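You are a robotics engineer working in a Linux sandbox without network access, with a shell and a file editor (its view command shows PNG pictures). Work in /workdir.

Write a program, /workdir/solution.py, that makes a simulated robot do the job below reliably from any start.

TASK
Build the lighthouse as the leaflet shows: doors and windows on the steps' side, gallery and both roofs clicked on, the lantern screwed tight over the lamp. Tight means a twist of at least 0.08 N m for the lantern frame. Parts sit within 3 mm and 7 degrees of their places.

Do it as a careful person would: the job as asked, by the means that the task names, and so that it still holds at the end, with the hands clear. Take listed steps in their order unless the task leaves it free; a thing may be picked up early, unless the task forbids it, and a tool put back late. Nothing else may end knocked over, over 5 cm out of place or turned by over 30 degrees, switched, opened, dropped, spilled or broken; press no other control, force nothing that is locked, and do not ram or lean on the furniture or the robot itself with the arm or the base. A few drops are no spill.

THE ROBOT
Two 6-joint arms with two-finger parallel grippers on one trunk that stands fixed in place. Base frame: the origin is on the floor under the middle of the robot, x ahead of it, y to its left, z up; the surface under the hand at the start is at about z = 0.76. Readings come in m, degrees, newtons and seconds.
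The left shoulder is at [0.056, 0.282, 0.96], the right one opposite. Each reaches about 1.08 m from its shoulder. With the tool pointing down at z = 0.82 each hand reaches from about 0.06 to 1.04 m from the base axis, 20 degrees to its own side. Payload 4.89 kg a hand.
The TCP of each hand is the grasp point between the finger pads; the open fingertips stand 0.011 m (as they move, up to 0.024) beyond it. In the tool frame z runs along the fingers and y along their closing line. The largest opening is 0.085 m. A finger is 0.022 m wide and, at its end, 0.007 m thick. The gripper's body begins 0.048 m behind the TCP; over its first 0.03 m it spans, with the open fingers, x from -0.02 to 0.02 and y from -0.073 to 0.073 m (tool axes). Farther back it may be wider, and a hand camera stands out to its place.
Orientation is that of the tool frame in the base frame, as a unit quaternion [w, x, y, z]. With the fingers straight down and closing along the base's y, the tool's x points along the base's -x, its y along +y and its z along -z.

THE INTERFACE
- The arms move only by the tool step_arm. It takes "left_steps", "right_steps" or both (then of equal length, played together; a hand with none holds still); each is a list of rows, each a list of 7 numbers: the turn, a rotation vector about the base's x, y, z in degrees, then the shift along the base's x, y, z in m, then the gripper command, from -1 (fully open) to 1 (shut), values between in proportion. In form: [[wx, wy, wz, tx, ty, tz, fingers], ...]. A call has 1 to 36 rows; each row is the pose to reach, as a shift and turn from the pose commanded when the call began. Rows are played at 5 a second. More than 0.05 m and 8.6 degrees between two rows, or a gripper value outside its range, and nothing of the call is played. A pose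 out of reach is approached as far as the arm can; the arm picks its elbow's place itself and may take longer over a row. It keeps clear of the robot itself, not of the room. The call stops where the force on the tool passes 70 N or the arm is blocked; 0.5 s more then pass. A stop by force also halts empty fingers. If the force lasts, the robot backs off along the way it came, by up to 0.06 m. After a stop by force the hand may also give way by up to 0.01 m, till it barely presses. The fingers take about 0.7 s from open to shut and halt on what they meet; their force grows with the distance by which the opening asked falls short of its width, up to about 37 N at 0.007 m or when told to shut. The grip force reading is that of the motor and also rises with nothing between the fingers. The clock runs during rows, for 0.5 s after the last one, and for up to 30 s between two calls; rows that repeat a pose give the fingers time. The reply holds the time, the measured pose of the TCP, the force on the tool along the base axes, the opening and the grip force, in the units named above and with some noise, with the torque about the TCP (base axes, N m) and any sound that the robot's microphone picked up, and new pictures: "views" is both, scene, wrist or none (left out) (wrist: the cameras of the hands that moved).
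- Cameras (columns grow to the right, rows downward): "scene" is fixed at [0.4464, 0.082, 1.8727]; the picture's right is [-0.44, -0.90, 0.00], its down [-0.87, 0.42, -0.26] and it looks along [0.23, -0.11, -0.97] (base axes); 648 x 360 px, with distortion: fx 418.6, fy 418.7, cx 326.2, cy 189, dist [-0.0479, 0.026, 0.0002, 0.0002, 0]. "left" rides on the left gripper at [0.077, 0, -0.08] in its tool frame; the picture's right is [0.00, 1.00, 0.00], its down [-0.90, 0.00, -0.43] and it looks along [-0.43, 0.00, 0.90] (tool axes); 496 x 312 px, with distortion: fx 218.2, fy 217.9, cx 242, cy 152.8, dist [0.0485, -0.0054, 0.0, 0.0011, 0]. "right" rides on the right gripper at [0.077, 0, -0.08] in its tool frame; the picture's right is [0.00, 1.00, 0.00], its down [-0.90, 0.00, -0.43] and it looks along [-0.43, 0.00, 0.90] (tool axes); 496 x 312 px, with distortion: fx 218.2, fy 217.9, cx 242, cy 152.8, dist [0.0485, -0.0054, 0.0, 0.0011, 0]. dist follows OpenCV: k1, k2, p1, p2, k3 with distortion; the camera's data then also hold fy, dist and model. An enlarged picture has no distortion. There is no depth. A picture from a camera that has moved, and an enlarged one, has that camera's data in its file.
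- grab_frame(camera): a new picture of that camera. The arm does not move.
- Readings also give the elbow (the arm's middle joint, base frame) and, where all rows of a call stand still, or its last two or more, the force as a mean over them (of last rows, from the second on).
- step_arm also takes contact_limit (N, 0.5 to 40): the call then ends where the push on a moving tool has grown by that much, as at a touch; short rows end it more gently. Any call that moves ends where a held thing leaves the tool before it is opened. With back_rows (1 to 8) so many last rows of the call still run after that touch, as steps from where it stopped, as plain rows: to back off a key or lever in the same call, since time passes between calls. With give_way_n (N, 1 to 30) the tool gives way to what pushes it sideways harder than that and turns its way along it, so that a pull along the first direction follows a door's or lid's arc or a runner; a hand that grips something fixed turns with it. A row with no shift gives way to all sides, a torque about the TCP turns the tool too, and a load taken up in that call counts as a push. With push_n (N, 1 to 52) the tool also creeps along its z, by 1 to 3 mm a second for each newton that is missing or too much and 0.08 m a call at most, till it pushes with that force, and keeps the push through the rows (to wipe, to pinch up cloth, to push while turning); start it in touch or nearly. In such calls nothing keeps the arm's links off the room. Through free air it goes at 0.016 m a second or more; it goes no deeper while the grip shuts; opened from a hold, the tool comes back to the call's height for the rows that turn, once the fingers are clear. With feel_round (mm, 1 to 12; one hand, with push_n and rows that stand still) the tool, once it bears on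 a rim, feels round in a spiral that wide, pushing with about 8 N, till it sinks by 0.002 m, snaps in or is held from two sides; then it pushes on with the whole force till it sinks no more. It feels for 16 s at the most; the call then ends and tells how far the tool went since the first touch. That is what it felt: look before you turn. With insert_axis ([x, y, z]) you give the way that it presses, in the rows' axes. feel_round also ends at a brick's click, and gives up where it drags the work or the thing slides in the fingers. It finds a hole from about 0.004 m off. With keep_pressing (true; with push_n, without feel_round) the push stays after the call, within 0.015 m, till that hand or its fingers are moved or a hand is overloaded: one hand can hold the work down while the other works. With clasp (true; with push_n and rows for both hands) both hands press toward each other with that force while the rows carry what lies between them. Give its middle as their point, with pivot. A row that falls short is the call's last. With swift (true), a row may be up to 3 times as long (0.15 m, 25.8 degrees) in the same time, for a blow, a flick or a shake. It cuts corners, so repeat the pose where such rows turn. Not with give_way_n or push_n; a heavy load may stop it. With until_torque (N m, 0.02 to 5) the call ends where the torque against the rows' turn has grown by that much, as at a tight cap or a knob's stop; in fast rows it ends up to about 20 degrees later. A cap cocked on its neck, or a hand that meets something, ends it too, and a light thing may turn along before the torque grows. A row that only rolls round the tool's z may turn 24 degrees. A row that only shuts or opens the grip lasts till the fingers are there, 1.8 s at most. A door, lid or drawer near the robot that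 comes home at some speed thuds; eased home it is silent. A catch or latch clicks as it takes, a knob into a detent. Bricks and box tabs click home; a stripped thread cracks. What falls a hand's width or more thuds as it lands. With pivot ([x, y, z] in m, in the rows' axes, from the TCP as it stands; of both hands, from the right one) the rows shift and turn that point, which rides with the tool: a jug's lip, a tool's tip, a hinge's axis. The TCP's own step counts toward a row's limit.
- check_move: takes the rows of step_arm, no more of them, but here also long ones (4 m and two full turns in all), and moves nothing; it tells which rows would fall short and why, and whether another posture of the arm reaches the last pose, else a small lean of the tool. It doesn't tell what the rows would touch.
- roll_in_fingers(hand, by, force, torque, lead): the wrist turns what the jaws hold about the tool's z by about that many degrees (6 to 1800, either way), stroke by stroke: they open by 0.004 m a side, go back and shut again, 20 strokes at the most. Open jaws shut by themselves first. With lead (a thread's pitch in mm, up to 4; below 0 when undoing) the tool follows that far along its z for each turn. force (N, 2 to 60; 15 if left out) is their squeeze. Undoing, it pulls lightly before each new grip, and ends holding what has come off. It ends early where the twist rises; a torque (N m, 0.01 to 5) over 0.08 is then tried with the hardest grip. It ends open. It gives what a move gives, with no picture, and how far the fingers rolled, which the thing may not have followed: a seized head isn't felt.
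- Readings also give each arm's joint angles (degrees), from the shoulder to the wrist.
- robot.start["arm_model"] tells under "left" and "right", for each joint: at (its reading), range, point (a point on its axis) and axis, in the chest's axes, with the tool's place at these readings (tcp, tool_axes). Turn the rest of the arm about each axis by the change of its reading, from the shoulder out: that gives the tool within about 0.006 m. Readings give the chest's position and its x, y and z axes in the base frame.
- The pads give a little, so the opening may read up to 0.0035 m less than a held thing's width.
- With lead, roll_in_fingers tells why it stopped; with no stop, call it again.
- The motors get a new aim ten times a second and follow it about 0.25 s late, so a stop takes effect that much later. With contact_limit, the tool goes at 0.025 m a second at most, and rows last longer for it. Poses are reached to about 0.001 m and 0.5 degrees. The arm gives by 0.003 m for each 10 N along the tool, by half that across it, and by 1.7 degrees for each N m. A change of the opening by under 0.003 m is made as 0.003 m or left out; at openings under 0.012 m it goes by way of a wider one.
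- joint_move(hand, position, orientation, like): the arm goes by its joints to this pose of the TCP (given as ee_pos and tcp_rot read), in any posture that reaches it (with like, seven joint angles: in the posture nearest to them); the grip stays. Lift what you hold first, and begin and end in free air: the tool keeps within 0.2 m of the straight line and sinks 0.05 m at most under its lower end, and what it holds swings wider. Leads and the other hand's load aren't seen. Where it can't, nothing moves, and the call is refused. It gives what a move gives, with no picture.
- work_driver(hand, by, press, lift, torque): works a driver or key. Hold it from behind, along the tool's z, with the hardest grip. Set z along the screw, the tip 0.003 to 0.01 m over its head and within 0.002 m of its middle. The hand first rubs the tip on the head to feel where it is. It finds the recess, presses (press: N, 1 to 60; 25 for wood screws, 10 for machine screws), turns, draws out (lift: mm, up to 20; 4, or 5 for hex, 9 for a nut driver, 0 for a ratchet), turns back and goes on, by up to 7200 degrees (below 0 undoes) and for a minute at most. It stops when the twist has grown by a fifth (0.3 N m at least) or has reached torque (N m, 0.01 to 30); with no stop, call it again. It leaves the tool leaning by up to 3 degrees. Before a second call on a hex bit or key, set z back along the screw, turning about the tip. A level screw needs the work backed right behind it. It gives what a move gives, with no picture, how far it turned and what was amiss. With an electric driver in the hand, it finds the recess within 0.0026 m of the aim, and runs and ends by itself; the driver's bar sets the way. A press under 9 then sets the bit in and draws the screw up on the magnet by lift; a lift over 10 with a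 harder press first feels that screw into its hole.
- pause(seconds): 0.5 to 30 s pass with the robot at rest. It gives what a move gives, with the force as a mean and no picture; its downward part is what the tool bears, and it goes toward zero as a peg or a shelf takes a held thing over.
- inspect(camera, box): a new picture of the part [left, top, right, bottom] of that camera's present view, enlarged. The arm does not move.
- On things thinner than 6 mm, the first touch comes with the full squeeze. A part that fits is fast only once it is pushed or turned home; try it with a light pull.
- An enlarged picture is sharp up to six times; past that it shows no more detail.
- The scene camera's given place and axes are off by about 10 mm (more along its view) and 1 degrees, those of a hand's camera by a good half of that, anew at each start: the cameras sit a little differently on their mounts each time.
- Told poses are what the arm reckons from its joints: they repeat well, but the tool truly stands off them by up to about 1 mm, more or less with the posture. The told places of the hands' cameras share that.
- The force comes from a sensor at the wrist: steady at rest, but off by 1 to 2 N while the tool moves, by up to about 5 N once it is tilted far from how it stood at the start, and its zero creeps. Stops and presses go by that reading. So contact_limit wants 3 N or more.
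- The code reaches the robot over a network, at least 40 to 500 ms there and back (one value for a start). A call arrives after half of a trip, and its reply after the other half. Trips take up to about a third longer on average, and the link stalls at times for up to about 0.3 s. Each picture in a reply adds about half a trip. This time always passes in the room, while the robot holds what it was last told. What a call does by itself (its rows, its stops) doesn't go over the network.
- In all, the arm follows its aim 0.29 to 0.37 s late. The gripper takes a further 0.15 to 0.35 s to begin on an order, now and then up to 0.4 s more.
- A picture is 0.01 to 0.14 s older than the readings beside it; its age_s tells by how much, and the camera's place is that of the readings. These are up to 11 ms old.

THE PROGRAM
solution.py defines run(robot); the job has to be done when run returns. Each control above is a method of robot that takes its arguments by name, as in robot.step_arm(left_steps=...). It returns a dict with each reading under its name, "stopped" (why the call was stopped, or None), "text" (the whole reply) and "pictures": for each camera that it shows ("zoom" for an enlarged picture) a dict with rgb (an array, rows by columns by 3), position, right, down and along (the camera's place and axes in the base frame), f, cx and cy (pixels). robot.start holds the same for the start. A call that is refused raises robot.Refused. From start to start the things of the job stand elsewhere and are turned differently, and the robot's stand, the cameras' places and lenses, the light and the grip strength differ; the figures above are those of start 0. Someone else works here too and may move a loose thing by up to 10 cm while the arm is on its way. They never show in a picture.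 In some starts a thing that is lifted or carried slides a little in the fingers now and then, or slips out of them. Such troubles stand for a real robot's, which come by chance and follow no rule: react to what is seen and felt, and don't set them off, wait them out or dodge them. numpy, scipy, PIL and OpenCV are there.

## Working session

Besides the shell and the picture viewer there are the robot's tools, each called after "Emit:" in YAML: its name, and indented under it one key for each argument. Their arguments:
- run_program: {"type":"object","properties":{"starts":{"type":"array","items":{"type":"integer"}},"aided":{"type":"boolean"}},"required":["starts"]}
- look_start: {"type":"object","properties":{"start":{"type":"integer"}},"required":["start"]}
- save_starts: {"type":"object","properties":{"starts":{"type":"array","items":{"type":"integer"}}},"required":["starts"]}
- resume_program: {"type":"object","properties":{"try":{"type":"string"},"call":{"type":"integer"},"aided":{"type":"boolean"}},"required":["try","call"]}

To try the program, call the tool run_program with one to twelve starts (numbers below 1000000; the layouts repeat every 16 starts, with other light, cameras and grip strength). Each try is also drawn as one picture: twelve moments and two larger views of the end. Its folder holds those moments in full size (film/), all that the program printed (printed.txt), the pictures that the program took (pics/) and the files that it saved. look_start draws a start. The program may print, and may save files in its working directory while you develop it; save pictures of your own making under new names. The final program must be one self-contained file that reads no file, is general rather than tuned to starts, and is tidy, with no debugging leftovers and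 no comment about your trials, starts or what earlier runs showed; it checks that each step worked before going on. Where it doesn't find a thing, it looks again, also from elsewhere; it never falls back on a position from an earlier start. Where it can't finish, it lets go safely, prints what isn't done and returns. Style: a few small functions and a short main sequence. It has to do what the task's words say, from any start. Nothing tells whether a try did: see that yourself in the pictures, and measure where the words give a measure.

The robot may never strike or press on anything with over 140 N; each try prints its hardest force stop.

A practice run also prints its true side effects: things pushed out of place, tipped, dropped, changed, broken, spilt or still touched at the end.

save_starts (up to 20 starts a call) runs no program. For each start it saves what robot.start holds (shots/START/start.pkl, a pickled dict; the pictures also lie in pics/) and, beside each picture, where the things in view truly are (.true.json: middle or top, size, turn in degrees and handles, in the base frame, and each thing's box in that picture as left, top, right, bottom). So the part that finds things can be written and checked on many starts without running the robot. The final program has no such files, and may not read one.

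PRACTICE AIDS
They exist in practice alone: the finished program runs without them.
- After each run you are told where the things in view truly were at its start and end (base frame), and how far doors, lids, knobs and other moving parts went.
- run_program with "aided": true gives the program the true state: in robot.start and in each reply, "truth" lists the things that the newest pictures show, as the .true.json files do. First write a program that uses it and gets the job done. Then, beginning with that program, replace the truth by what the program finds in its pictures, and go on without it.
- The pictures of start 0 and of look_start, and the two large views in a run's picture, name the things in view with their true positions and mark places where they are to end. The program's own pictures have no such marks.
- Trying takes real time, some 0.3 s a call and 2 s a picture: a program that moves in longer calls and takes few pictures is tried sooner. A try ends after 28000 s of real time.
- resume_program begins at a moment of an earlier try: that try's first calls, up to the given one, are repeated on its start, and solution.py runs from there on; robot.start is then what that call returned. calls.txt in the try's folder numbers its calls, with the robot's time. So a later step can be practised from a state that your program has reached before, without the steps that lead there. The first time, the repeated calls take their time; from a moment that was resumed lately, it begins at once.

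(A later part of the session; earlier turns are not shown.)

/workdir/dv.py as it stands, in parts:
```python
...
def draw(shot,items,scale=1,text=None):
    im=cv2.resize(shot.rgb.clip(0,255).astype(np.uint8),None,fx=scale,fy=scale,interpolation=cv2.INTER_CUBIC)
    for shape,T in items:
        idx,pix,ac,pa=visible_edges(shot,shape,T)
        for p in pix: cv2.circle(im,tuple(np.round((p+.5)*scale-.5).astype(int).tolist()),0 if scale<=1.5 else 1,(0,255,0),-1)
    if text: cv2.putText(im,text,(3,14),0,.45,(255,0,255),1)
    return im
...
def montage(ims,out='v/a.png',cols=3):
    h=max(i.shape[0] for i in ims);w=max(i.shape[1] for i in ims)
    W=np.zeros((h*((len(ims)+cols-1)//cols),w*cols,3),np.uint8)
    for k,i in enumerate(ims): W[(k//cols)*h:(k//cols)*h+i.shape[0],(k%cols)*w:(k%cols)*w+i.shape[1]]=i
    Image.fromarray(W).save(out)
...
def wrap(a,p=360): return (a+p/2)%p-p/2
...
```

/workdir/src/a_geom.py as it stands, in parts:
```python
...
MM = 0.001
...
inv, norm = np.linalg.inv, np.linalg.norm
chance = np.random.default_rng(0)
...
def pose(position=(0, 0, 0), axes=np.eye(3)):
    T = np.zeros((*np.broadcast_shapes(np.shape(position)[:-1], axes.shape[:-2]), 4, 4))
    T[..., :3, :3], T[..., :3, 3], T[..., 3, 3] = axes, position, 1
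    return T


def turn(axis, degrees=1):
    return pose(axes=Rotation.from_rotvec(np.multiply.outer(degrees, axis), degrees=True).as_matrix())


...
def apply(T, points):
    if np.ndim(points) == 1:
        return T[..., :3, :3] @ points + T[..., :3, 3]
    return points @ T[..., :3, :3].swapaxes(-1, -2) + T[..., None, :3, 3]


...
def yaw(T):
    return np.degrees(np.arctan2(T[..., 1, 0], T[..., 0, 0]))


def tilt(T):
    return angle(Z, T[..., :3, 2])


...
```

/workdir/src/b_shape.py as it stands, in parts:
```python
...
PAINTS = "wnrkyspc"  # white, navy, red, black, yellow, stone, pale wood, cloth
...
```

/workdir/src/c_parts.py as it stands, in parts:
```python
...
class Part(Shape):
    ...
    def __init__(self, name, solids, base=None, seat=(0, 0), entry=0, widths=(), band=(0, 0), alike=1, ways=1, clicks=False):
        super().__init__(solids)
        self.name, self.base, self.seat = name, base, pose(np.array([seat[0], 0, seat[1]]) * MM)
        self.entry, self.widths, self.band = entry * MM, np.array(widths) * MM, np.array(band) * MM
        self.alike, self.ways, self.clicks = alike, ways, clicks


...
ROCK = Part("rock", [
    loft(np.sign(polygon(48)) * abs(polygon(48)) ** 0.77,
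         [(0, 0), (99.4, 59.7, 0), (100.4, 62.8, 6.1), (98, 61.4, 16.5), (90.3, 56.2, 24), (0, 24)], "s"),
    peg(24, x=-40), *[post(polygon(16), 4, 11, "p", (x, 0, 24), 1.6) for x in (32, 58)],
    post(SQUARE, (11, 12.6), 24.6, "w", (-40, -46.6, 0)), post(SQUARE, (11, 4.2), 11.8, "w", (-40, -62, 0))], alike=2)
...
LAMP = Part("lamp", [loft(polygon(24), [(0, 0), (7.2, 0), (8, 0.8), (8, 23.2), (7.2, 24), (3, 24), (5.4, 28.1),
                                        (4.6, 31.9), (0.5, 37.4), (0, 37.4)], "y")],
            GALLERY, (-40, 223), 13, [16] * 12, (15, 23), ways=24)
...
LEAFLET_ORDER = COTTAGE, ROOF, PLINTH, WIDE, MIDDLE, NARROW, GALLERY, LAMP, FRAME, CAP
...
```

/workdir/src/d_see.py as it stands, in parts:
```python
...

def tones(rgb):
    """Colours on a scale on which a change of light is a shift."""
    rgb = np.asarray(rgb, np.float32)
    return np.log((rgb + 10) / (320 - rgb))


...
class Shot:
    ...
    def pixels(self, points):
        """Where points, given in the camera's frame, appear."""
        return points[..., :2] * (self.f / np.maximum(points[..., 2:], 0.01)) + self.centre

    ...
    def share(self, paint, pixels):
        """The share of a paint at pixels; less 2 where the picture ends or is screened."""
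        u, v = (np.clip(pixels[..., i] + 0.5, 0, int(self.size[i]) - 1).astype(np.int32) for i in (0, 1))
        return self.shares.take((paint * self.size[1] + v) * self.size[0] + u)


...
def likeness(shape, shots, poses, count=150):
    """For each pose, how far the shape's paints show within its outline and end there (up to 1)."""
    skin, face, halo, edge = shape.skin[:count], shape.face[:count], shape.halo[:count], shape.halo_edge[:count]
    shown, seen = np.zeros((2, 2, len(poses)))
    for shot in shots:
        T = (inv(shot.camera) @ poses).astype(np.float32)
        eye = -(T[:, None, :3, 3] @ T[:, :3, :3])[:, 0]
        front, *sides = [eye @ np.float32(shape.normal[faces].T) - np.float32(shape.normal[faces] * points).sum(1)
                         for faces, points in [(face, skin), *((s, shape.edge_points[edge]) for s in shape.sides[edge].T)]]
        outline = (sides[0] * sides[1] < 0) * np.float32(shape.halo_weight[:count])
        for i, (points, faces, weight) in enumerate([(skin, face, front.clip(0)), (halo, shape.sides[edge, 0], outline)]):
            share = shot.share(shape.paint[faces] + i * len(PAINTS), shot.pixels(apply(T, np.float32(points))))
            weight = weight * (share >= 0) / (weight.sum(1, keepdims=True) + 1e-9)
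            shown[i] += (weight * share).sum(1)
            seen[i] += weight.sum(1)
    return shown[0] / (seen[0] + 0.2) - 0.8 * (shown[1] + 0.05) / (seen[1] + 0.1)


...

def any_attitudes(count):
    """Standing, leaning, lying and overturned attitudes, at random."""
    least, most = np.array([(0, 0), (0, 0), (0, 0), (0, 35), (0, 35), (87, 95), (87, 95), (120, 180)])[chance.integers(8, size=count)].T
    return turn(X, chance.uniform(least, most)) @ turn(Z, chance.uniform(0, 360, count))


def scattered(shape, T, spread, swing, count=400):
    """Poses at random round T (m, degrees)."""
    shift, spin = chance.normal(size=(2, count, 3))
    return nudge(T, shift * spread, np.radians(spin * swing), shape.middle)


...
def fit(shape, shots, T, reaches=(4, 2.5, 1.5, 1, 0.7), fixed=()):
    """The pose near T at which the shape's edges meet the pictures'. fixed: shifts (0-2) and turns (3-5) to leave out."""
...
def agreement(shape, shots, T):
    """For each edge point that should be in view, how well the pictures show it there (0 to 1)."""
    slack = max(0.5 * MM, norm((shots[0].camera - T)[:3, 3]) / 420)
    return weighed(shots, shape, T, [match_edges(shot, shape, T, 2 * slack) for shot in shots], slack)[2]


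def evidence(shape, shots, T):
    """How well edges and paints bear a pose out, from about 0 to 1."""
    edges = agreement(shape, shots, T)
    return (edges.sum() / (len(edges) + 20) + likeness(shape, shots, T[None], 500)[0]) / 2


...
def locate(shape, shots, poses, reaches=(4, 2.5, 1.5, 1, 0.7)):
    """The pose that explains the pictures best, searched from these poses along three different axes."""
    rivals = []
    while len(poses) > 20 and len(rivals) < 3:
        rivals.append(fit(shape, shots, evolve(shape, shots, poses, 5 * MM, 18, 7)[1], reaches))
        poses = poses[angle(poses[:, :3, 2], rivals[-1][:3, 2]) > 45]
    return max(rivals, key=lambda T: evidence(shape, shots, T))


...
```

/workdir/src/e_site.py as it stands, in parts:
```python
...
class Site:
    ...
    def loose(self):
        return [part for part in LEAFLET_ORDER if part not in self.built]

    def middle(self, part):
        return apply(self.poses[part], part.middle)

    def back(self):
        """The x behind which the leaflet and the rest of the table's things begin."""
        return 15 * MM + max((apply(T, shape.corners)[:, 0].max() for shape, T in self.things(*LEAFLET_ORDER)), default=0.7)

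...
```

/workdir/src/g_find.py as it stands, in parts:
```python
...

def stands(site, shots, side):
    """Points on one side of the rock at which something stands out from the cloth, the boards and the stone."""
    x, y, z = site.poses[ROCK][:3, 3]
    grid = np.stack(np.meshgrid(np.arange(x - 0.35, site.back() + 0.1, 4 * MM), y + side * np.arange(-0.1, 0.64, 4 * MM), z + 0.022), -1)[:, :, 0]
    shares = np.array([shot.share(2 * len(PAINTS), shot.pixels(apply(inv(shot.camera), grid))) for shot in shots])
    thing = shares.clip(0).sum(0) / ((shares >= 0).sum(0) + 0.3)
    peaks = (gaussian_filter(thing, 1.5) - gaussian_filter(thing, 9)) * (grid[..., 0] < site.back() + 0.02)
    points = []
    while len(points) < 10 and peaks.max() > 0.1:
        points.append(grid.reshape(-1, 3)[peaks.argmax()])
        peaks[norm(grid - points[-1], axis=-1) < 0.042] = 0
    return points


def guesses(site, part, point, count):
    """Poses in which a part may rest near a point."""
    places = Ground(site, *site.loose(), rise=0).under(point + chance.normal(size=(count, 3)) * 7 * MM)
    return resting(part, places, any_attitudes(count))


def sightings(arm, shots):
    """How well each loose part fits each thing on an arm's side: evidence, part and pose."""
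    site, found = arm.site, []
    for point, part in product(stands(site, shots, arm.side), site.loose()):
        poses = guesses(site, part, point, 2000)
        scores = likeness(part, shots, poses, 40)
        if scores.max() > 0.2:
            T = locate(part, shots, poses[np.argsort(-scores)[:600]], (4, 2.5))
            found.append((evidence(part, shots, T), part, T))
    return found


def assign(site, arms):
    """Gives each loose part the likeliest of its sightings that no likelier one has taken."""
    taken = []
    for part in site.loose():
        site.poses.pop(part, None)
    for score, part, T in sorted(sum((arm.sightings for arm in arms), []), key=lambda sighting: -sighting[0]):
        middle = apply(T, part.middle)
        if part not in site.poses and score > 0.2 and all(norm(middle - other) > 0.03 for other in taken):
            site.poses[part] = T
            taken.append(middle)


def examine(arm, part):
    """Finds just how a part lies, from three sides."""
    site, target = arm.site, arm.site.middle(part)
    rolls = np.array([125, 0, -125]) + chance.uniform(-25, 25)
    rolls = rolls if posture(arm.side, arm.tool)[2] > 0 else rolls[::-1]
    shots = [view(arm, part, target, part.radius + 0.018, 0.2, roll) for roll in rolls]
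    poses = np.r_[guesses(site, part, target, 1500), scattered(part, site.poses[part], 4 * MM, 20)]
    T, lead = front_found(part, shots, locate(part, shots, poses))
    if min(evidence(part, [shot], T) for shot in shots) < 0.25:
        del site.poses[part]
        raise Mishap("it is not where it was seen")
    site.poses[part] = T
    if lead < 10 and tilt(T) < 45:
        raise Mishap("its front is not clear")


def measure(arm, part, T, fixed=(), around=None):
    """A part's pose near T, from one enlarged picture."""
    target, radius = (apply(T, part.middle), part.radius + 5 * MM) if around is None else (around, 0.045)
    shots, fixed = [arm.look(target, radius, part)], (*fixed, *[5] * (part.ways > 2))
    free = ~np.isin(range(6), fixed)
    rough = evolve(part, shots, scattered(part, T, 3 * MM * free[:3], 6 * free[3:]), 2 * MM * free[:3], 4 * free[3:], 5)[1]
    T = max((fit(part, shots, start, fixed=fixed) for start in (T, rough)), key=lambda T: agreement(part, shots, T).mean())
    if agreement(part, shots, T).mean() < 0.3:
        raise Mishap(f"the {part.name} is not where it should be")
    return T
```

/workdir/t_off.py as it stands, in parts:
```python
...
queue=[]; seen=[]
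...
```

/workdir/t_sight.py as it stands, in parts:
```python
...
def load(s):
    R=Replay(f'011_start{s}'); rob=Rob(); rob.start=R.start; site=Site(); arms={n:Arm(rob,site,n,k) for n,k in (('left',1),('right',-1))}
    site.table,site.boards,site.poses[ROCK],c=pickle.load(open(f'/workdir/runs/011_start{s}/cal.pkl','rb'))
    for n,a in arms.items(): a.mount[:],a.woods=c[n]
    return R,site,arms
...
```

View /workdir/v/a.png

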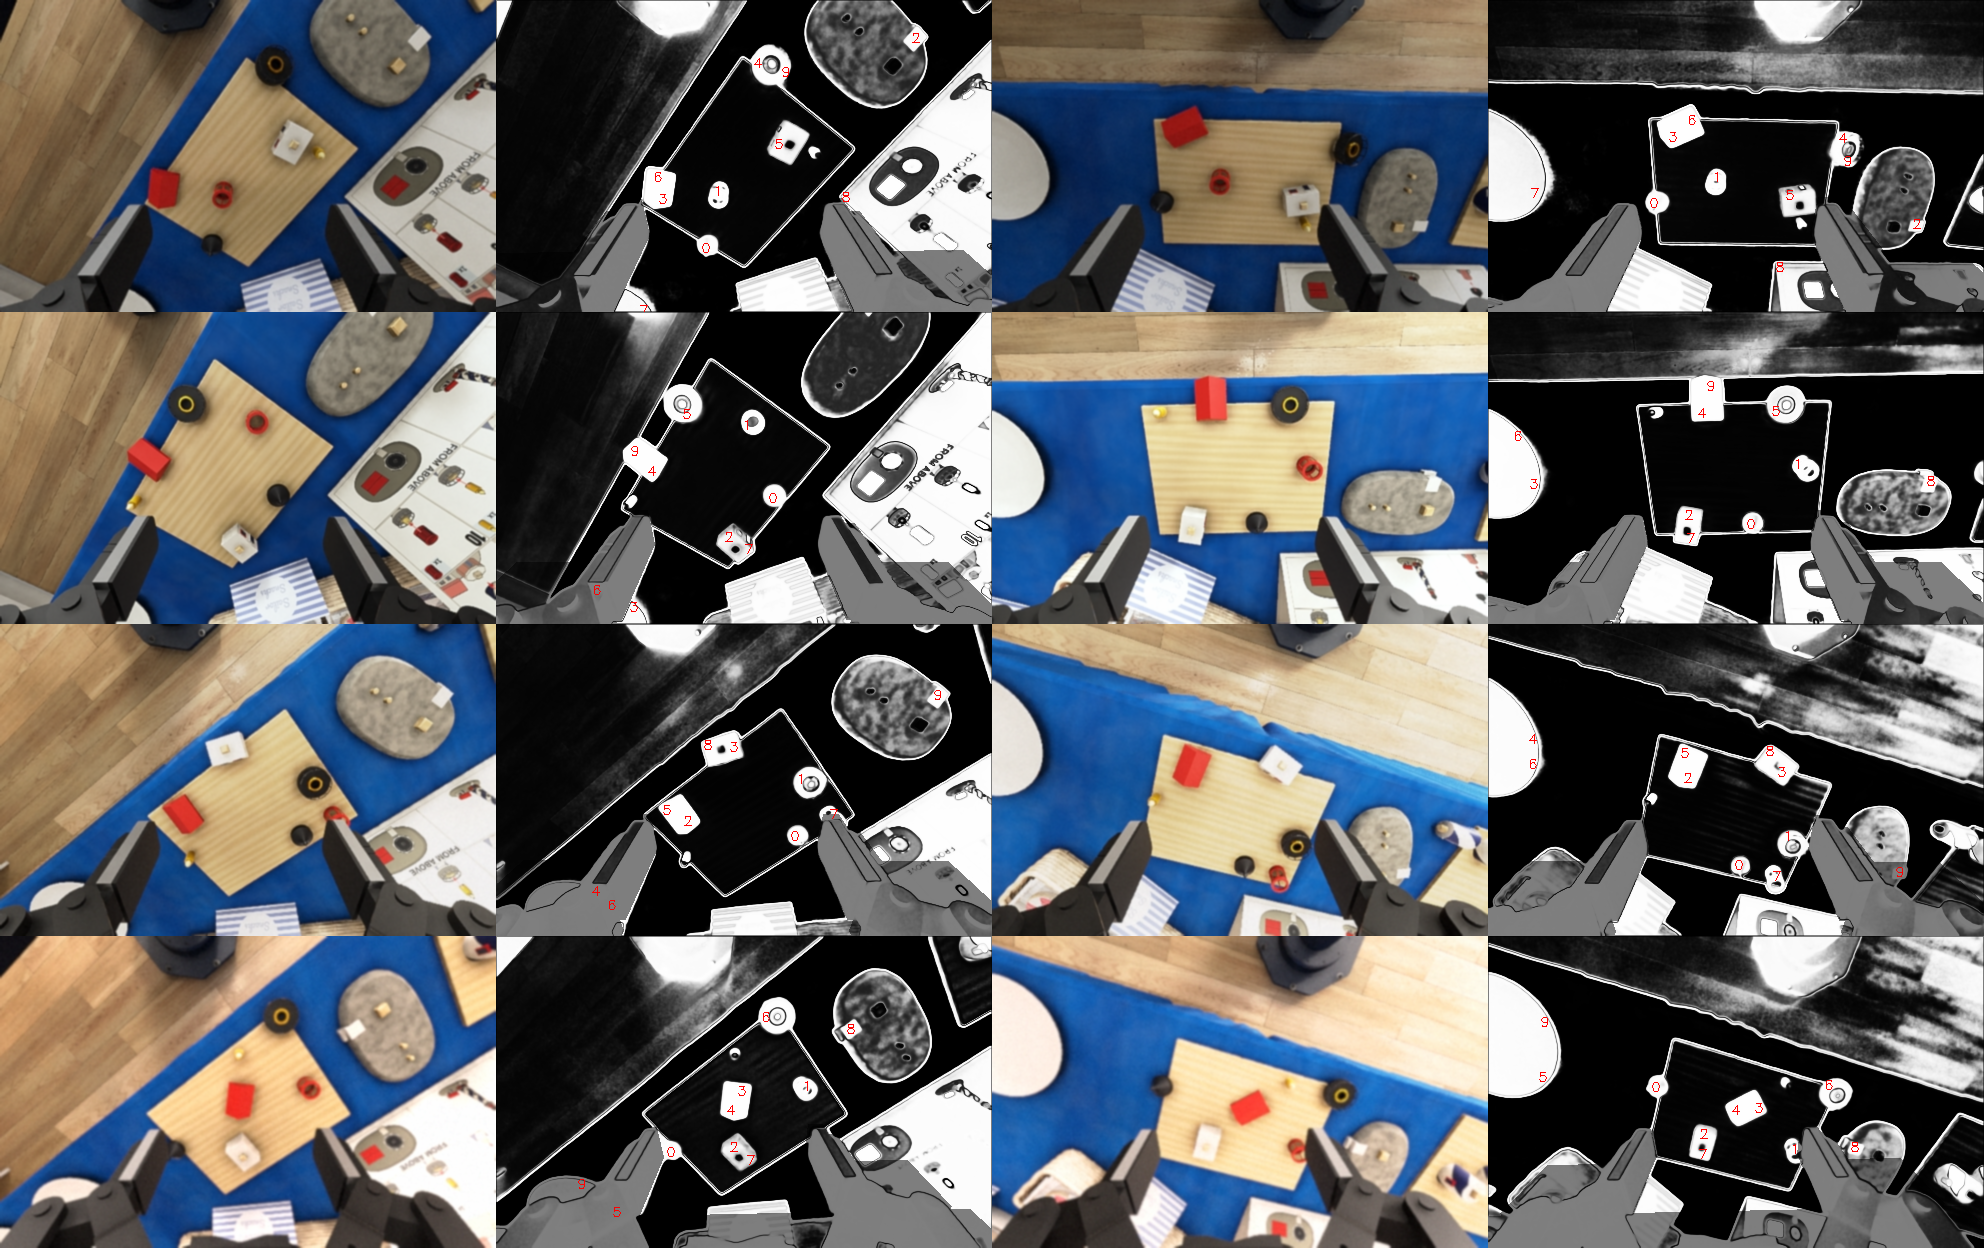

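```bash
cd /workdir && export OMP_NUM_THREADS=1 OPENBLAS_NUM_THREADS=1 && python - <<'E'
p='src/g_find.py'; s=open(p).read()
a=s.index('def stands'); b=s.index('def guesses')
s=s[:a]+'''def blots(site, part, shots, side):
    """Points on one side of the rock at which a part's paints stand out from the cloth, the boards and the stone."""
    x, y, z = site.poses[ROCK][:3, 3]
    xs, ys = np.arange(x - 0.35, site.back() + 0.1, 4 * MM), y + side * np.arange(-0.1, 0.7, 4 * MM)
    grid = np.stack(np.meshgrid(xs, ys, z + 0.022), -1)[:, :, 0]
    paints = np.flatnonzero(np.bincount(part.paint[part.face]) > 0.15 * len(part.face))
    shares = np.array([shot.share(np.r_[THING, paints][:, None, None], shot.pixels(apply(inv(shot.camera), grid))) for shot in shots])
    thing, *own = shares.clip(0).sum(0) / ((shares >= 0).sum(0) + 0.3)
    peaks = gaussian_filter(sum(own), part.widths.min() / 0.02) - gaussian_filter(thing, 11)
    peaks *= (xs < site.back() + 0.02) & (abs(ys - y) < 0.62)[:, None]
    points, least = [], max(0.4 * peaks.max(), 0.05)
    while len(points) < 5 and peaks.max() > least:
        points.append(grid.reshape(-1, 3)[peaks.argmax()])
        peaks[norm(grid - points[-1], axis=-1) < 0.05] = 0
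    return points


'''+s[b:]
a=s.index('    for point, part in product(stands'); b=s.index('    return found')
s=s[:a]+'''    for part in site.loose():
        for point in blots(site, part, shots, arm.side):
            poses = guesses(site, part, point, 2000)
            T = locate(part, shots, poses[np.argsort(-likeness(part, shots, poses, 40))[:600]], (4, 2.5))
            found.append((evidence(part, shots, T), part, T))
'''+s[b:]
open(p,'w').write(s)
p='src/d_see.py'; s=open(p).read()
s=s.replace('''

def tones(''','''RIM, THING = len(PAINTS), 2 * len(PAINTS)  # a shot's maps: each paint; the same mixed with the last; anything on the table


def tones(''',1).replace("i * len(PAINTS), shot","i * RIM, shot")
open(p,'w').write(s)
E
(python t_sight.py 17 18 19 22 23 > o1.txt 2>&1 & python t_sight.py 24 25 26 30 > o2.txt 2>&1; wait); cat o1.txt o2.txt
```

```text
17 cot0.42/0.41/10 cot0.69/0.39/2 pli0.43/0.27/1 wid0.42/0.30/2 mid0.36/0.36/2 nar0.37/0.33/3 gal0.27/0.25/20 lam0.44/0.35/7 lan0.47/0.28/1 poi0.40/0.33/18 38s
18 cot0.56/0.30/2 cot0.74/0.37/1 pli0.39/0.28/0 wid0.41/0.30/1 mid0.39/0.29/2 nar0.41/0.29/1 gal0.34/0.27/2 lam0.41/0.00/4 lan0.54/0.30/1 poi0.54/0.34/3 37s
19 cot0.53/0.34/2 cot0.68/0.36/1 pli0.43/0.28/2 wid0.41/0.31/2 mid0.40/0.34/2 nar0.24/0.29/6 gal0.36/0.26/2 lam0.43/0.00/12 lan0.54/0.29/1 poi0.51/0.31/3 29s
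22 cot0.49/0.45/3 cot0.75/0.33/2 pli0.44/0.30/1 wid0.00/0.43/61!! mid0.37/0.42/1 nar0.43/0.26/1 gal0.30/0.27/4 lam0.44/0.22/9 lan0.51/0.28/2 poi0.48/0.32/3 27s
23 cot0.45/0.40/4 cot0.71/0.37/1 pli0.40/0.30/3 wid0.40/0.29/2 mid0.35/0.29/4 nar0.37/0.28/2 gal0.33/0.27/6 lam0.43/0.00/4 lan0.39/0.30/4 poi0.34/0.29/5 27s
24 cot0.50/0.39/4 cot0.75/0.33/2 pli0.40/0.31/1 wid0.39/0.26/1 mid0.33/0.27/2 nar0.40/0.24/3 gal0.35/0.28/3 lam0.40/0.00/9 lan0.49/0.30/2 poi0.39/0.31/12 36s
25 cot0.42/0.36/6 cot0.68/0.33/3 pli0.41/0.31/2 wid0.42/0.34/1 mid0.33/0.27/1 nar0.33/0.24/1 gal0.34/0.28/1 lam0.36/0.21/6 lan0.44/0.31/1 poi0.35/0.27/5 38s
26 cot0.47/0.29/3 cot0.61/0.40/2 pli0.40/0.29/0 wid0.44/0.29/1 mid0.37/0.29/1 nar0.38/0.26/1 gal0.30/0.25/5 lam0.36/0.30/8 lan0.40/0.25/5 poi0.37/0.29/12 31s
30 cot0.52/0.30/3 cot0.75/0.36/3 pli0.41/0.30/2 wid0.45/0.28/1 mid0.37/0.29/0 nar0.42/0.26/1 gal0.33/0.26/6 lam0.47/0.00/4 lan0.57/0.29/1 poi0.53/0.38/6 26s
```

```bash
cd /workdir && export OMP_NUM_THREADS=1 OPENBLAS_NUM_THREADS=1 && cat > t_exam.py <<'E'
exec(open('/workdir/t_sight.py').read().split("\nif __name__")[0])
import io,contextlib
ims=[]; BY={p.name:p for p in LEAFLET_ORDER}
for s in sys.argv[2:]:
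    R,site,arms=load(s)
    for m,v in R.sections:
        if m[0]=='examine':
            queue[:]=v; a=arms[m[1]]; p=BY[m[2]]; t=m[3]; c=np.array(t['centre']); t0=time.time()
            site.poses[p]=pose(c-p.middle+chance.normal(size=3)*(.005,.005,0))@turn(Z,chance.uniform(0,360)); seen.clear(); err=''
            got=[]; ff=front_found
            def front_found(*x): got.append(ff(*x)); return got[-1]
            with contextlib.redirect_stdout(io.StringIO()):
                try: examine(a,p)
                except Mishap as e: err=str(e)
            front_found=ff; T,lead=got[-1]
            print(s,f"{p.name[:8]:8} d{(apply(T,p.middle)-c)/MM} tilt {tilt(T):.1f}/{t['tilt']} dyaw {wrap(yaw(T)-t['yaw'],360/p.ways) if p.ways<3 else 0:.1f} lead {lead:.0f} ev",np.array([evidence(p,[x],T) for x in seen]),'ag %.2f'%agreement(p,seen,T).mean(),err,'%.1fs'%(time.time()-t0),flush=True)
            ims.append((s,p.name,[draw(x,[(p,T)],1,f'{s} {p.name}')[:,70:-70] for x in seen]))
pickle.dump(ims,open(f'ims{sys.argv[1]}.pkl','wb'))
E
(python t_exam.py 1 17 18 19 20 22 23 > o1.txt 2>&1 & python t_exam.py 2 24 25 26 29 30 > o2.txt 2>&1; wait); cat o1.txt o2.txt
```

```text
17 narrow d d[ 0.64  0.35 -0.75] tilt 93.7/94 dyaw 3.3 lead 88 ev [0.5  0.64 0.58] ag 0.67  1.7s
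17 middle d d[ 1.07  0.43 -0.42] tilt 0.1/0 dyaw -0.4 lead 55 ev [0.52 0.53 0.38] ag 0.61  1.1s
17 gallery  d[0.52 1.   2.47] tilt 22.3/22 dyaw 0.0 lead inf ev [0.45 0.49 0.54] ag 0.65  1.1s
17 cottage  d[0.22 0.13 1.26] tilt 0.7/0 dyaw -0.3 lead inf ev [0.78 0.76 0.75] ag 0.82  0.7s
17 lantern  d[0.57 0.01 0.86] tilt 0.1/0 dyaw 0.0 lead inf ev [0.68 0.67 0.69] ag 0.78  0.8s
18 plinth   d[ 0.63 -0.06  0.01] tilt 13.4/14 dyaw -1.3 lead 34 ev [0.58 0.5  0.47] ag 0.65  1.0s
18 middle d d[ 0.69 -0.75  0.18] tilt 0.1/0 dyaw -0.9 lead 54 ev [0.49 0.48 0.5 ] ag 0.60  0.9s
18 lamp     d[0.03 0.35 0.63] tilt 0.1/0 dyaw 0.0 lead inf ev [0.58 0.59 0.61] ag 0.69  0.7s
18 lantern  d[-0.35 -0.32  0.2 ] tilt 0.1/0 dyaw 0.0 lead inf ev [0.67 0.63 0.64] ag 0.80  0.9s
18 cottage  d[0.45 0.13 0.65] tilt 0.4/0 dyaw -0.4 lead inf ev [0.76 0.69 0.74] ag 0.77  0.6s
19 wide dru d[ 1.27  1.37 -0.6 ] tilt 17.4/17 dyaw -0.4 lead 67 ev [0.52 0.55 0.58] ag 0.63  0.9s
19 narrow d d[ 0.8   1.36 -1.55] tilt 93.7/94 dyaw -0.6 lead 38 ev [0.56 0.55 0.51] ag 0.62  1.0s
19 cottage  d[ 0.39 -0.17  0.34] tilt 14.0/14 dyaw -0.5 lead inf ev [0.72 0.75 0.75] ag 0.81  0.6s
19 pointed  d[ 0.06 -0.49  1.22] tilt 0.0/0 dyaw 0.0 lead inf ev [0.57 0.6  0.61] ag 0.75  0.8s
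19 lamp     d[0.49 0.12 1.3 ] tilt 0.4/0 dyaw 0.0 lead inf ev [0.52 0.54 0.58] ag 0.58  0.7s
20 middle d d[-0.24  0.66 -0.62] tilt 0.1/0 dyaw 0.1 lead 70 ev [0.4  0.47 0.53] ag 0.64  1.0s
20 wide dru d[ 0.04  0.82 -0.39] tilt 0.1/0 dyaw 0.5 lead 37 ev [0.51 0.55 0.43] ag 0.62  0.8s
22 narrow d d[ 0.52 -0.33 -0.38] tilt 93.7/94 dyaw -0.5 lead 126 ev [0.58 0.55 0.6 ] ag 0.66  1.1s
22 plinth   d[ 0.15 -1.33 -0.37] tilt 0.3/0 dyaw 0.0 lead 60 ev [0.51 0.48 0.64] ag 0.67  0.9s
22 cottage  d[ 1.25 -1.03  1.17] tilt 16.2/16 dyaw 1.3 lead 49 ev [0.52 0.59 0.53] ag 0.66  0.7s
22 gallery  d[ 0.22 -0.63  2.36] tilt 0.1/0 dyaw 0.0 lead inf ev [0.52 0.53 0.39] ag 0.66  1.1s
22 cottage  d[ 0.06 -0.51  1.46] tilt 0.4/0 dyaw 0.2 lead inf ev [0.8  0.7  0.81] ag 0.83  0.6s
23 middle d d[-0.15  0.82  0.41] tilt 0.2/0 dyaw -3.0 lead 25 ev [0.38 0.48 0.43] ag 0.46  0.9s
23 wide dru d[0.34 1.55 0.2 ] tilt 0.6/0 dyaw -3.1 lead 70 ev [0.43 0.48 0.5 ] ag 0.49  0.9s
23 cottage  d[ 0.4   1.29 -0.29] tilt 15.6/16 dyaw -1.0 lead 30 ev [0.45 0.5  0.53] ag 0.54  0.7s
23 lantern  d[0.6  0.6  0.34] tilt 90.0/90 dyaw 0.0 lead inf ev [0.52 0.44 0.54] ag 0.58  1.1s
23 pointed  d[0.2  0.47 1.1 ] tilt 0.1/0 dyaw 0.0 lead inf ev [0.57 0.54 0.58] ag 0.70  1.2s
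24 narrow d d[-0.46  0.63 -0.01] tilt 0.2/0 dyaw -1.1 lead 80 ev [0.46 0.48 0.48] ag 0.57  1.6s
24 wide dru d[-0.18  0.59 -0.16] tilt 0.0/0 dyaw -0.8 lead 30 ev [0.48 0.5  0.41] ag 0.52  1.1s
24 pointed  d[0.16 0.32 1.05] tilt 24.9/25 dyaw 0.0 lead inf ev [0.54 0.54 0.54] ag 0.74  0.9s
24 cottage  d[0.38 0.11 0.58] tilt 0.4/0 dyaw 0.2 lead inf ev [0.76 0.72 0.74] ag 0.78  0.7s
24 cottage  d[0.02 0.96 0.52] tilt 0.4/0 dyaw 0.5 lead 66 ev [0.49 0.53 0.49] ag 0.64  0.8s
25 narrow d d[ 1.11  0.07 -0.61] tilt 0.1/0 dyaw 0.5 lead 50 ev [0.41 0.5  0.48] ag 0.52  0.9s
25 middle d d[ 1.06 -0.21 -0.17] tilt 0.0/0 dyaw 0.0 lead 67 ev [0.42 0.48 0.46] ag 0.54  1.0s
25 pointed  d[0.25 0.19 1.83] tilt 17.3/17 dyaw 0.0 lead inf ev [0.42 0.52 0.48] ag 0.62  0.7s
25 gallery  d[ 0.23 -0.23  2.22] tilt 0.5/0 dyaw 0.0 lead inf ev [0.48 0.45 0.38] ag 0.60  1.2s
25 lamp     d[  0.33  -0.01 -11.38] tilt 178.9/0 dyaw 0.0 lead inf ev [0.55 0.58 0.54] ag 0.55  0.7s
26 plinth   d[-0.07  0.35 -0.32] tilt 0.2/0 dyaw -0.5 lead 40 ev [0.57 0.54 0.53] ag 0.62  1.0s
26 wide dru d[ 0.84  0.08 -0.35] tilt 0.3/0 dyaw -0.6 lead 43 ev [0.46 0.57 0.44] ag 0.54  0.9s
26 pointed  d[-0.9  -2.22 -0.26] tilt 35.2/20 dyaw 0.0 lead inf ev [0.31 0.37 0.32] ag 0.31  0.8s
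26 cottage  d[ 1.38 -0.26  0.56] tilt 0.4/0 dyaw -0.7 lead 17 ev [0.54 0.54 0.37] ag 0.53  0.8s
26 lantern  d[1.05 0.55 0.97] tilt 0.2/0 dyaw 0.0 lead inf ev [0.62 0.58 0.61] ag 0.67  0.8s
29 wide dru d[-0.31  0.24 -0.57] tilt 0.1/0 dyaw 0.3 lead 75 ev [0.5  0.49 0.51] ag 0.65  0.9s
29 plinth   d[-0.54 -0.61 -0.52] tilt 0.2/0 dyaw 0.5 lead 29 ev [0.55 0.52 0.48] ag 0.67  0.9s
30 wide dru d[ 0.66 -0.51 -0.36] tilt 0.1/0 dyaw -0.5 lead 65 ev [0.44 0.48 0.49] ag 0.56  1.0s
30 plinth   d[ 0.1  -0.57 -0.18] tilt 0.2/0 dyaw -0.7 lead 48 ev [0.58 0.49 0.5 ] ag 0.63  0.9s
30 lamp     d[ 0.63 -0.75 -0.25] tilt 89.7/90 dyaw 0.0 lead inf ev [0.46 0.55 0.54] ag 0.48  0.8s
30 cottage  d[ 1.08 -0.8   0.41] tilt 1.0/0 dyaw -0.3 lead inf ev [0.78 0.64 0.69] ag 0.70  0.7s
30 cottage  d[ 1.03 -1.24  0.  ] tilt 0.2/0 dyaw -0.4 lead 33 ev [0.5  0.61 0.56] ag 0.69  0.9s
```

```bash
cd /workdir && export OMP_NUM_THREADS=1 OPENBLAS_NUM_THREADS=1 && cat > t6.py <<'E'
exec(open('/workdir/dv.py').read())
A=pickle.load(open('ims1.pkl','rb'))+pickle.load(open('ims2.pkl','rb'))
want=[a.split(':') for a in sys.argv[1:]]
montage([i for s,n,ims in A for i in ims if any(s==w[0] and n==w[1] for w in want)],cols=6)
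E
python t6.py "23:middle drum" "23:wide drum" "26:pointed roof" "25:lamp" "26:cottage" "23:cottage" "23:lantern frame" "19:narrow drum" "30:lamp" "25:gallery"
```

```text
(no output)
```

View /workdir/v/a.png

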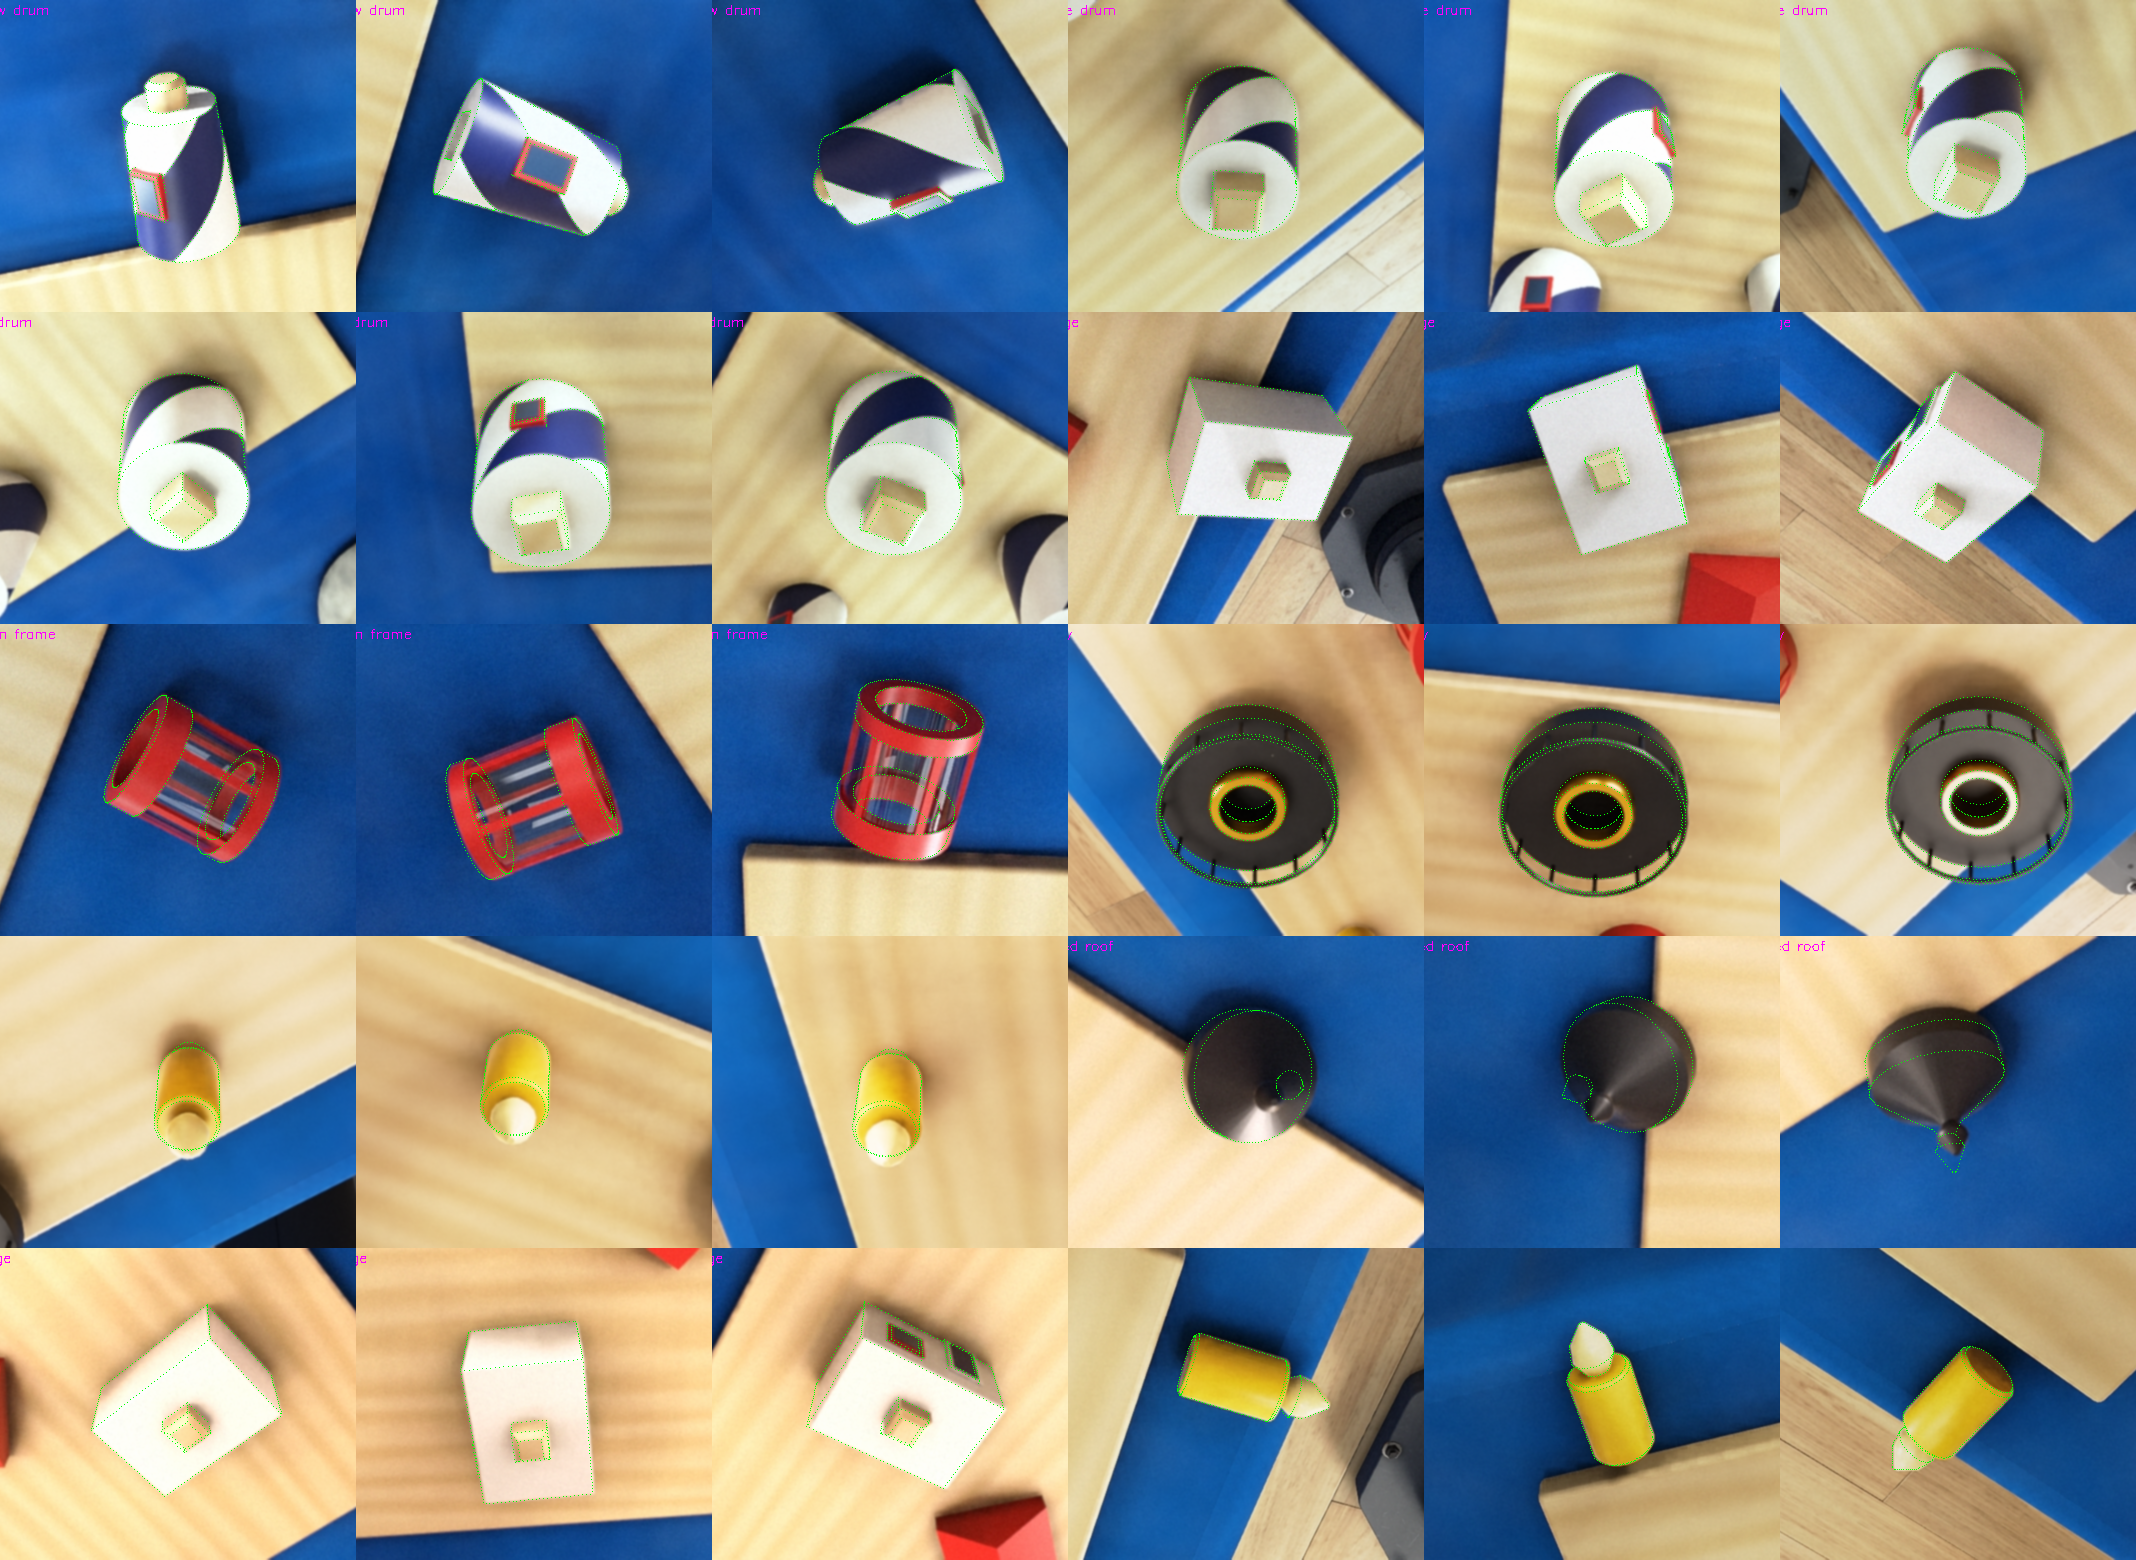

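```bash
cd /workdir && export OMP_NUM_THREADS=1 OPENBLAS_NUM_THREADS=1 && python - <<'E'
p='src/d_see.py'; s=open(p).read()
a=s.index('def any_attitudes'); b=s.index('def scattered')
s=s[:a]+'''def any_attitudes(part, count):
    """Standing, leaning, lying and, for a squat part, overturned attitudes, at random."""
    tilts = np.array([(0, 0)] * 3 + [(0, 35)] * 2 + [(87, 95)] * 2 + [(120, 180)] * part.squat)
    return turn(X, chance.uniform(*chance.choice(tilts, count).T)) @ turn(Z, chance.uniform(0, 360, count))


'''+s[b:]
s=s.replace('''    return max(rivals, key=lambda T: evidence(shape, shots, T))
''','''    return max(rivals, key=lambda T: evidence(shape, shots, T) - tilt(T) / 4000)


def refit(shape, shots, starts, fixed=()):
    """The best of the fits from several poses."""
    fits = [fit(shape, shots, T, (6, 4, 2.5, 1.5, 1, 0.7), fixed) for T in starts]
    return max(fits, key=lambda T: evidence(shape, shots, T))
''')
open(p,'w').write(s)
p='src/c_parts.py'; s=open(p).read()
s=s.replace("self.alike, self.ways, self.clicks = alike, ways, clicks","self.alike, self.ways, self.clicks = alike, ways, clicks\n        self.squat = bool(2 * self.middle[2] < 1.15 * min(self.widths, default=0))")
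s=s.replace('(0.5, 37.4), (0, 37.4)], "y")','(0.5, 37.4), (0, 37.4)], "yyyyywwww")')
open(p,'w').write(s)
p='src/g_find.py'; s=open(p).read()
s=s.replace("any_attitudes(count)","any_attitudes(part, count)")
s=s.replace('''    T, lead = front_found(part, shots, locate(part, shots, poses))
''','''    T = locate(part, shots, poses)
    T, lead = front_found(part, shots, refit(part, shots, [T, *scattered(part, T, MM, 10, 8)]))
''')
s=s.replace('''    T = max((fit(part, shots, start, fixed=fixed) for start in (T, rough)), key=lambda T: agreement(part, shots, T).mean())
''','''    T = refit(part, shots, [T, rough, *scattered(part, T, MM * free[:3], 4 * free[3:], 4)], fixed)
''')
open(p,'w').write(s)
E
(python t_exam.py 1 17 18 19 20 22 23 > o1.txt 2>&1 & python t_exam.py 2 24 25 26 29 30 26 26 25 > o2.txt 2>&1; wait); cat o1.txt o2.txt | grep -E "point|lamp|galle|lante|Err|not|^23"
```

```text
17 gallery  d[0.53 1.   2.47] tilt 22.3/22 dyaw 0.0 lead inf ev [0.45 0.49 0.57] ag 0.65  3.3s
17 lantern  d[0.57 0.02 0.86] tilt 0.1/0 dyaw 0.0 lead inf ev [0.67 0.67 0.69] ag 0.78  1.6s
18 lamp     d[0.02 0.33 0.68] tilt 0.0/0 dyaw 0.0 lead inf ev [0.52 0.59 0.59] ag 0.64  1.2s
18 lantern  d[-0.35 -0.33  0.2 ] tilt 0.1/0 dyaw 0.0 lead inf ev [0.67 0.65 0.65] ag 0.80  2.5s
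19 pointed  d[ 0.07 -0.48  1.2 ] tilt 0.0/0 dyaw 0.0 lead inf ev [0.57 0.6  0.61] ag 0.75  1.4s
19 lamp     d[0.43 0.13 1.35] tilt 0.3/0 dyaw 0.0 lead inf ev [0.5  0.61 0.54] ag 0.59  1.2s
22 gallery  d[ 0.22 -0.62  2.36] tilt 0.1/0 dyaw 0.0 lead inf ev [0.52 0.52 0.4 ] ag 0.66  4.6s
23 middle d d[-0.15  0.82  0.41] tilt 0.2/0 dyaw -3.0 lead 24 ev [0.37 0.48 0.43] ag 0.46  2.6s
23 wide dru d[0.34 1.55 0.2 ] tilt 0.6/0 dyaw -3.1 lead 69 ev [0.43 0.48 0.5 ] ag 0.49  2.5s
23 cottage  d[ 0.4   1.29 -0.29] tilt 15.6/16 dyaw -1.0 lead 31 ev [0.45 0.5  0.53] ag 0.54  1.7s
23 lantern  d[0.6  0.59 0.35] tilt 90.0/90 dyaw 0.0 lead inf ev [0.53 0.45 0.53] ag 0.58  1.9s
23 pointed  d[0.19 0.47 1.1 ] tilt 0.2/0 dyaw 0.0 lead inf ev [0.57 0.55 0.59] ag 0.71  1.7s
24 pointed  d[0.16 0.31 1.06] tilt 24.9/25 dyaw 0.0 lead inf ev [0.54 0.54 0.54] ag 0.74  1.4s
25 pointed  d[0.22 0.19 1.83] tilt 17.3/17 dyaw 0.0 lead inf ev [0.41 0.53 0.49] ag 0.62  1.3s
25 gallery  d[ 0.22 -0.23  2.18] tilt 0.2/0 dyaw 0.0 lead inf ev [0.5  0.47 0.4 ] ag 0.61  3.3s
25 lamp     d[ 0.29 -0.02  1.57] tilt 0.4/0 dyaw 0.0 lead inf ev [0.52 0.57 0.57] ag 0.58  1.4s
26 pointed  d[1.45 0.67 1.06] tilt 21.4/20 dyaw 0.0 lead inf ev [0.33 0.51 0.49] ag 0.53  1.3s
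26 lantern  d[1.06 0.54 0.97] tilt 0.2/0 dyaw 0.0 lead inf ev [0.62 0.56 0.62] ag 0.67  1.8s
30 lamp     d[ 0.62 -0.75 -0.29] tilt 89.8/90 dyaw 0.0 lead inf ev [0.46 0.55 0.54] ag 0.50  1.7s
26 pointed  d[1.45 0.66 1.04] tilt 21.4/20 dyaw 0.0 lead inf ev [0.33 0.51 0.5 ] ag 0.53  1.5s
26 lantern  d[1.04 0.53 0.97] tilt 0.2/0 dyaw 0.0 lead inf ev [0.61 0.58 0.61] ag 0.67  2.4s
26 pointed  d[1.46 0.67 1.05] tilt 21.4/20 dyaw 0.0 lead inf ev [0.33 0.51 0.5 ] ag 0.53  1.6s
26 lantern  d[1.06 0.54 0.97] tilt 0.2/0 dyaw 0.0 lead inf ev [0.61 0.59 0.62] ag 0.67  1.6s
25 pointed  d[0.24 0.18 1.83] tilt 17.3/17 dyaw 0.0 lead inf ev [0.41 0.52 0.48] ag 0.62  1.6s
25 gallery  d[ 0.22 -0.24  2.17] tilt 0.2/0 dyaw 0.0 lead inf ev [0.5  0.47 0.4 ] ag 0.61  2.6s
25 lamp     d[ 0.29 -0.03  1.59] tilt 0.4/0 dyaw 0.0 lead inf ev [0.51 0.58 0.57] ag 0.58  1.2s
```

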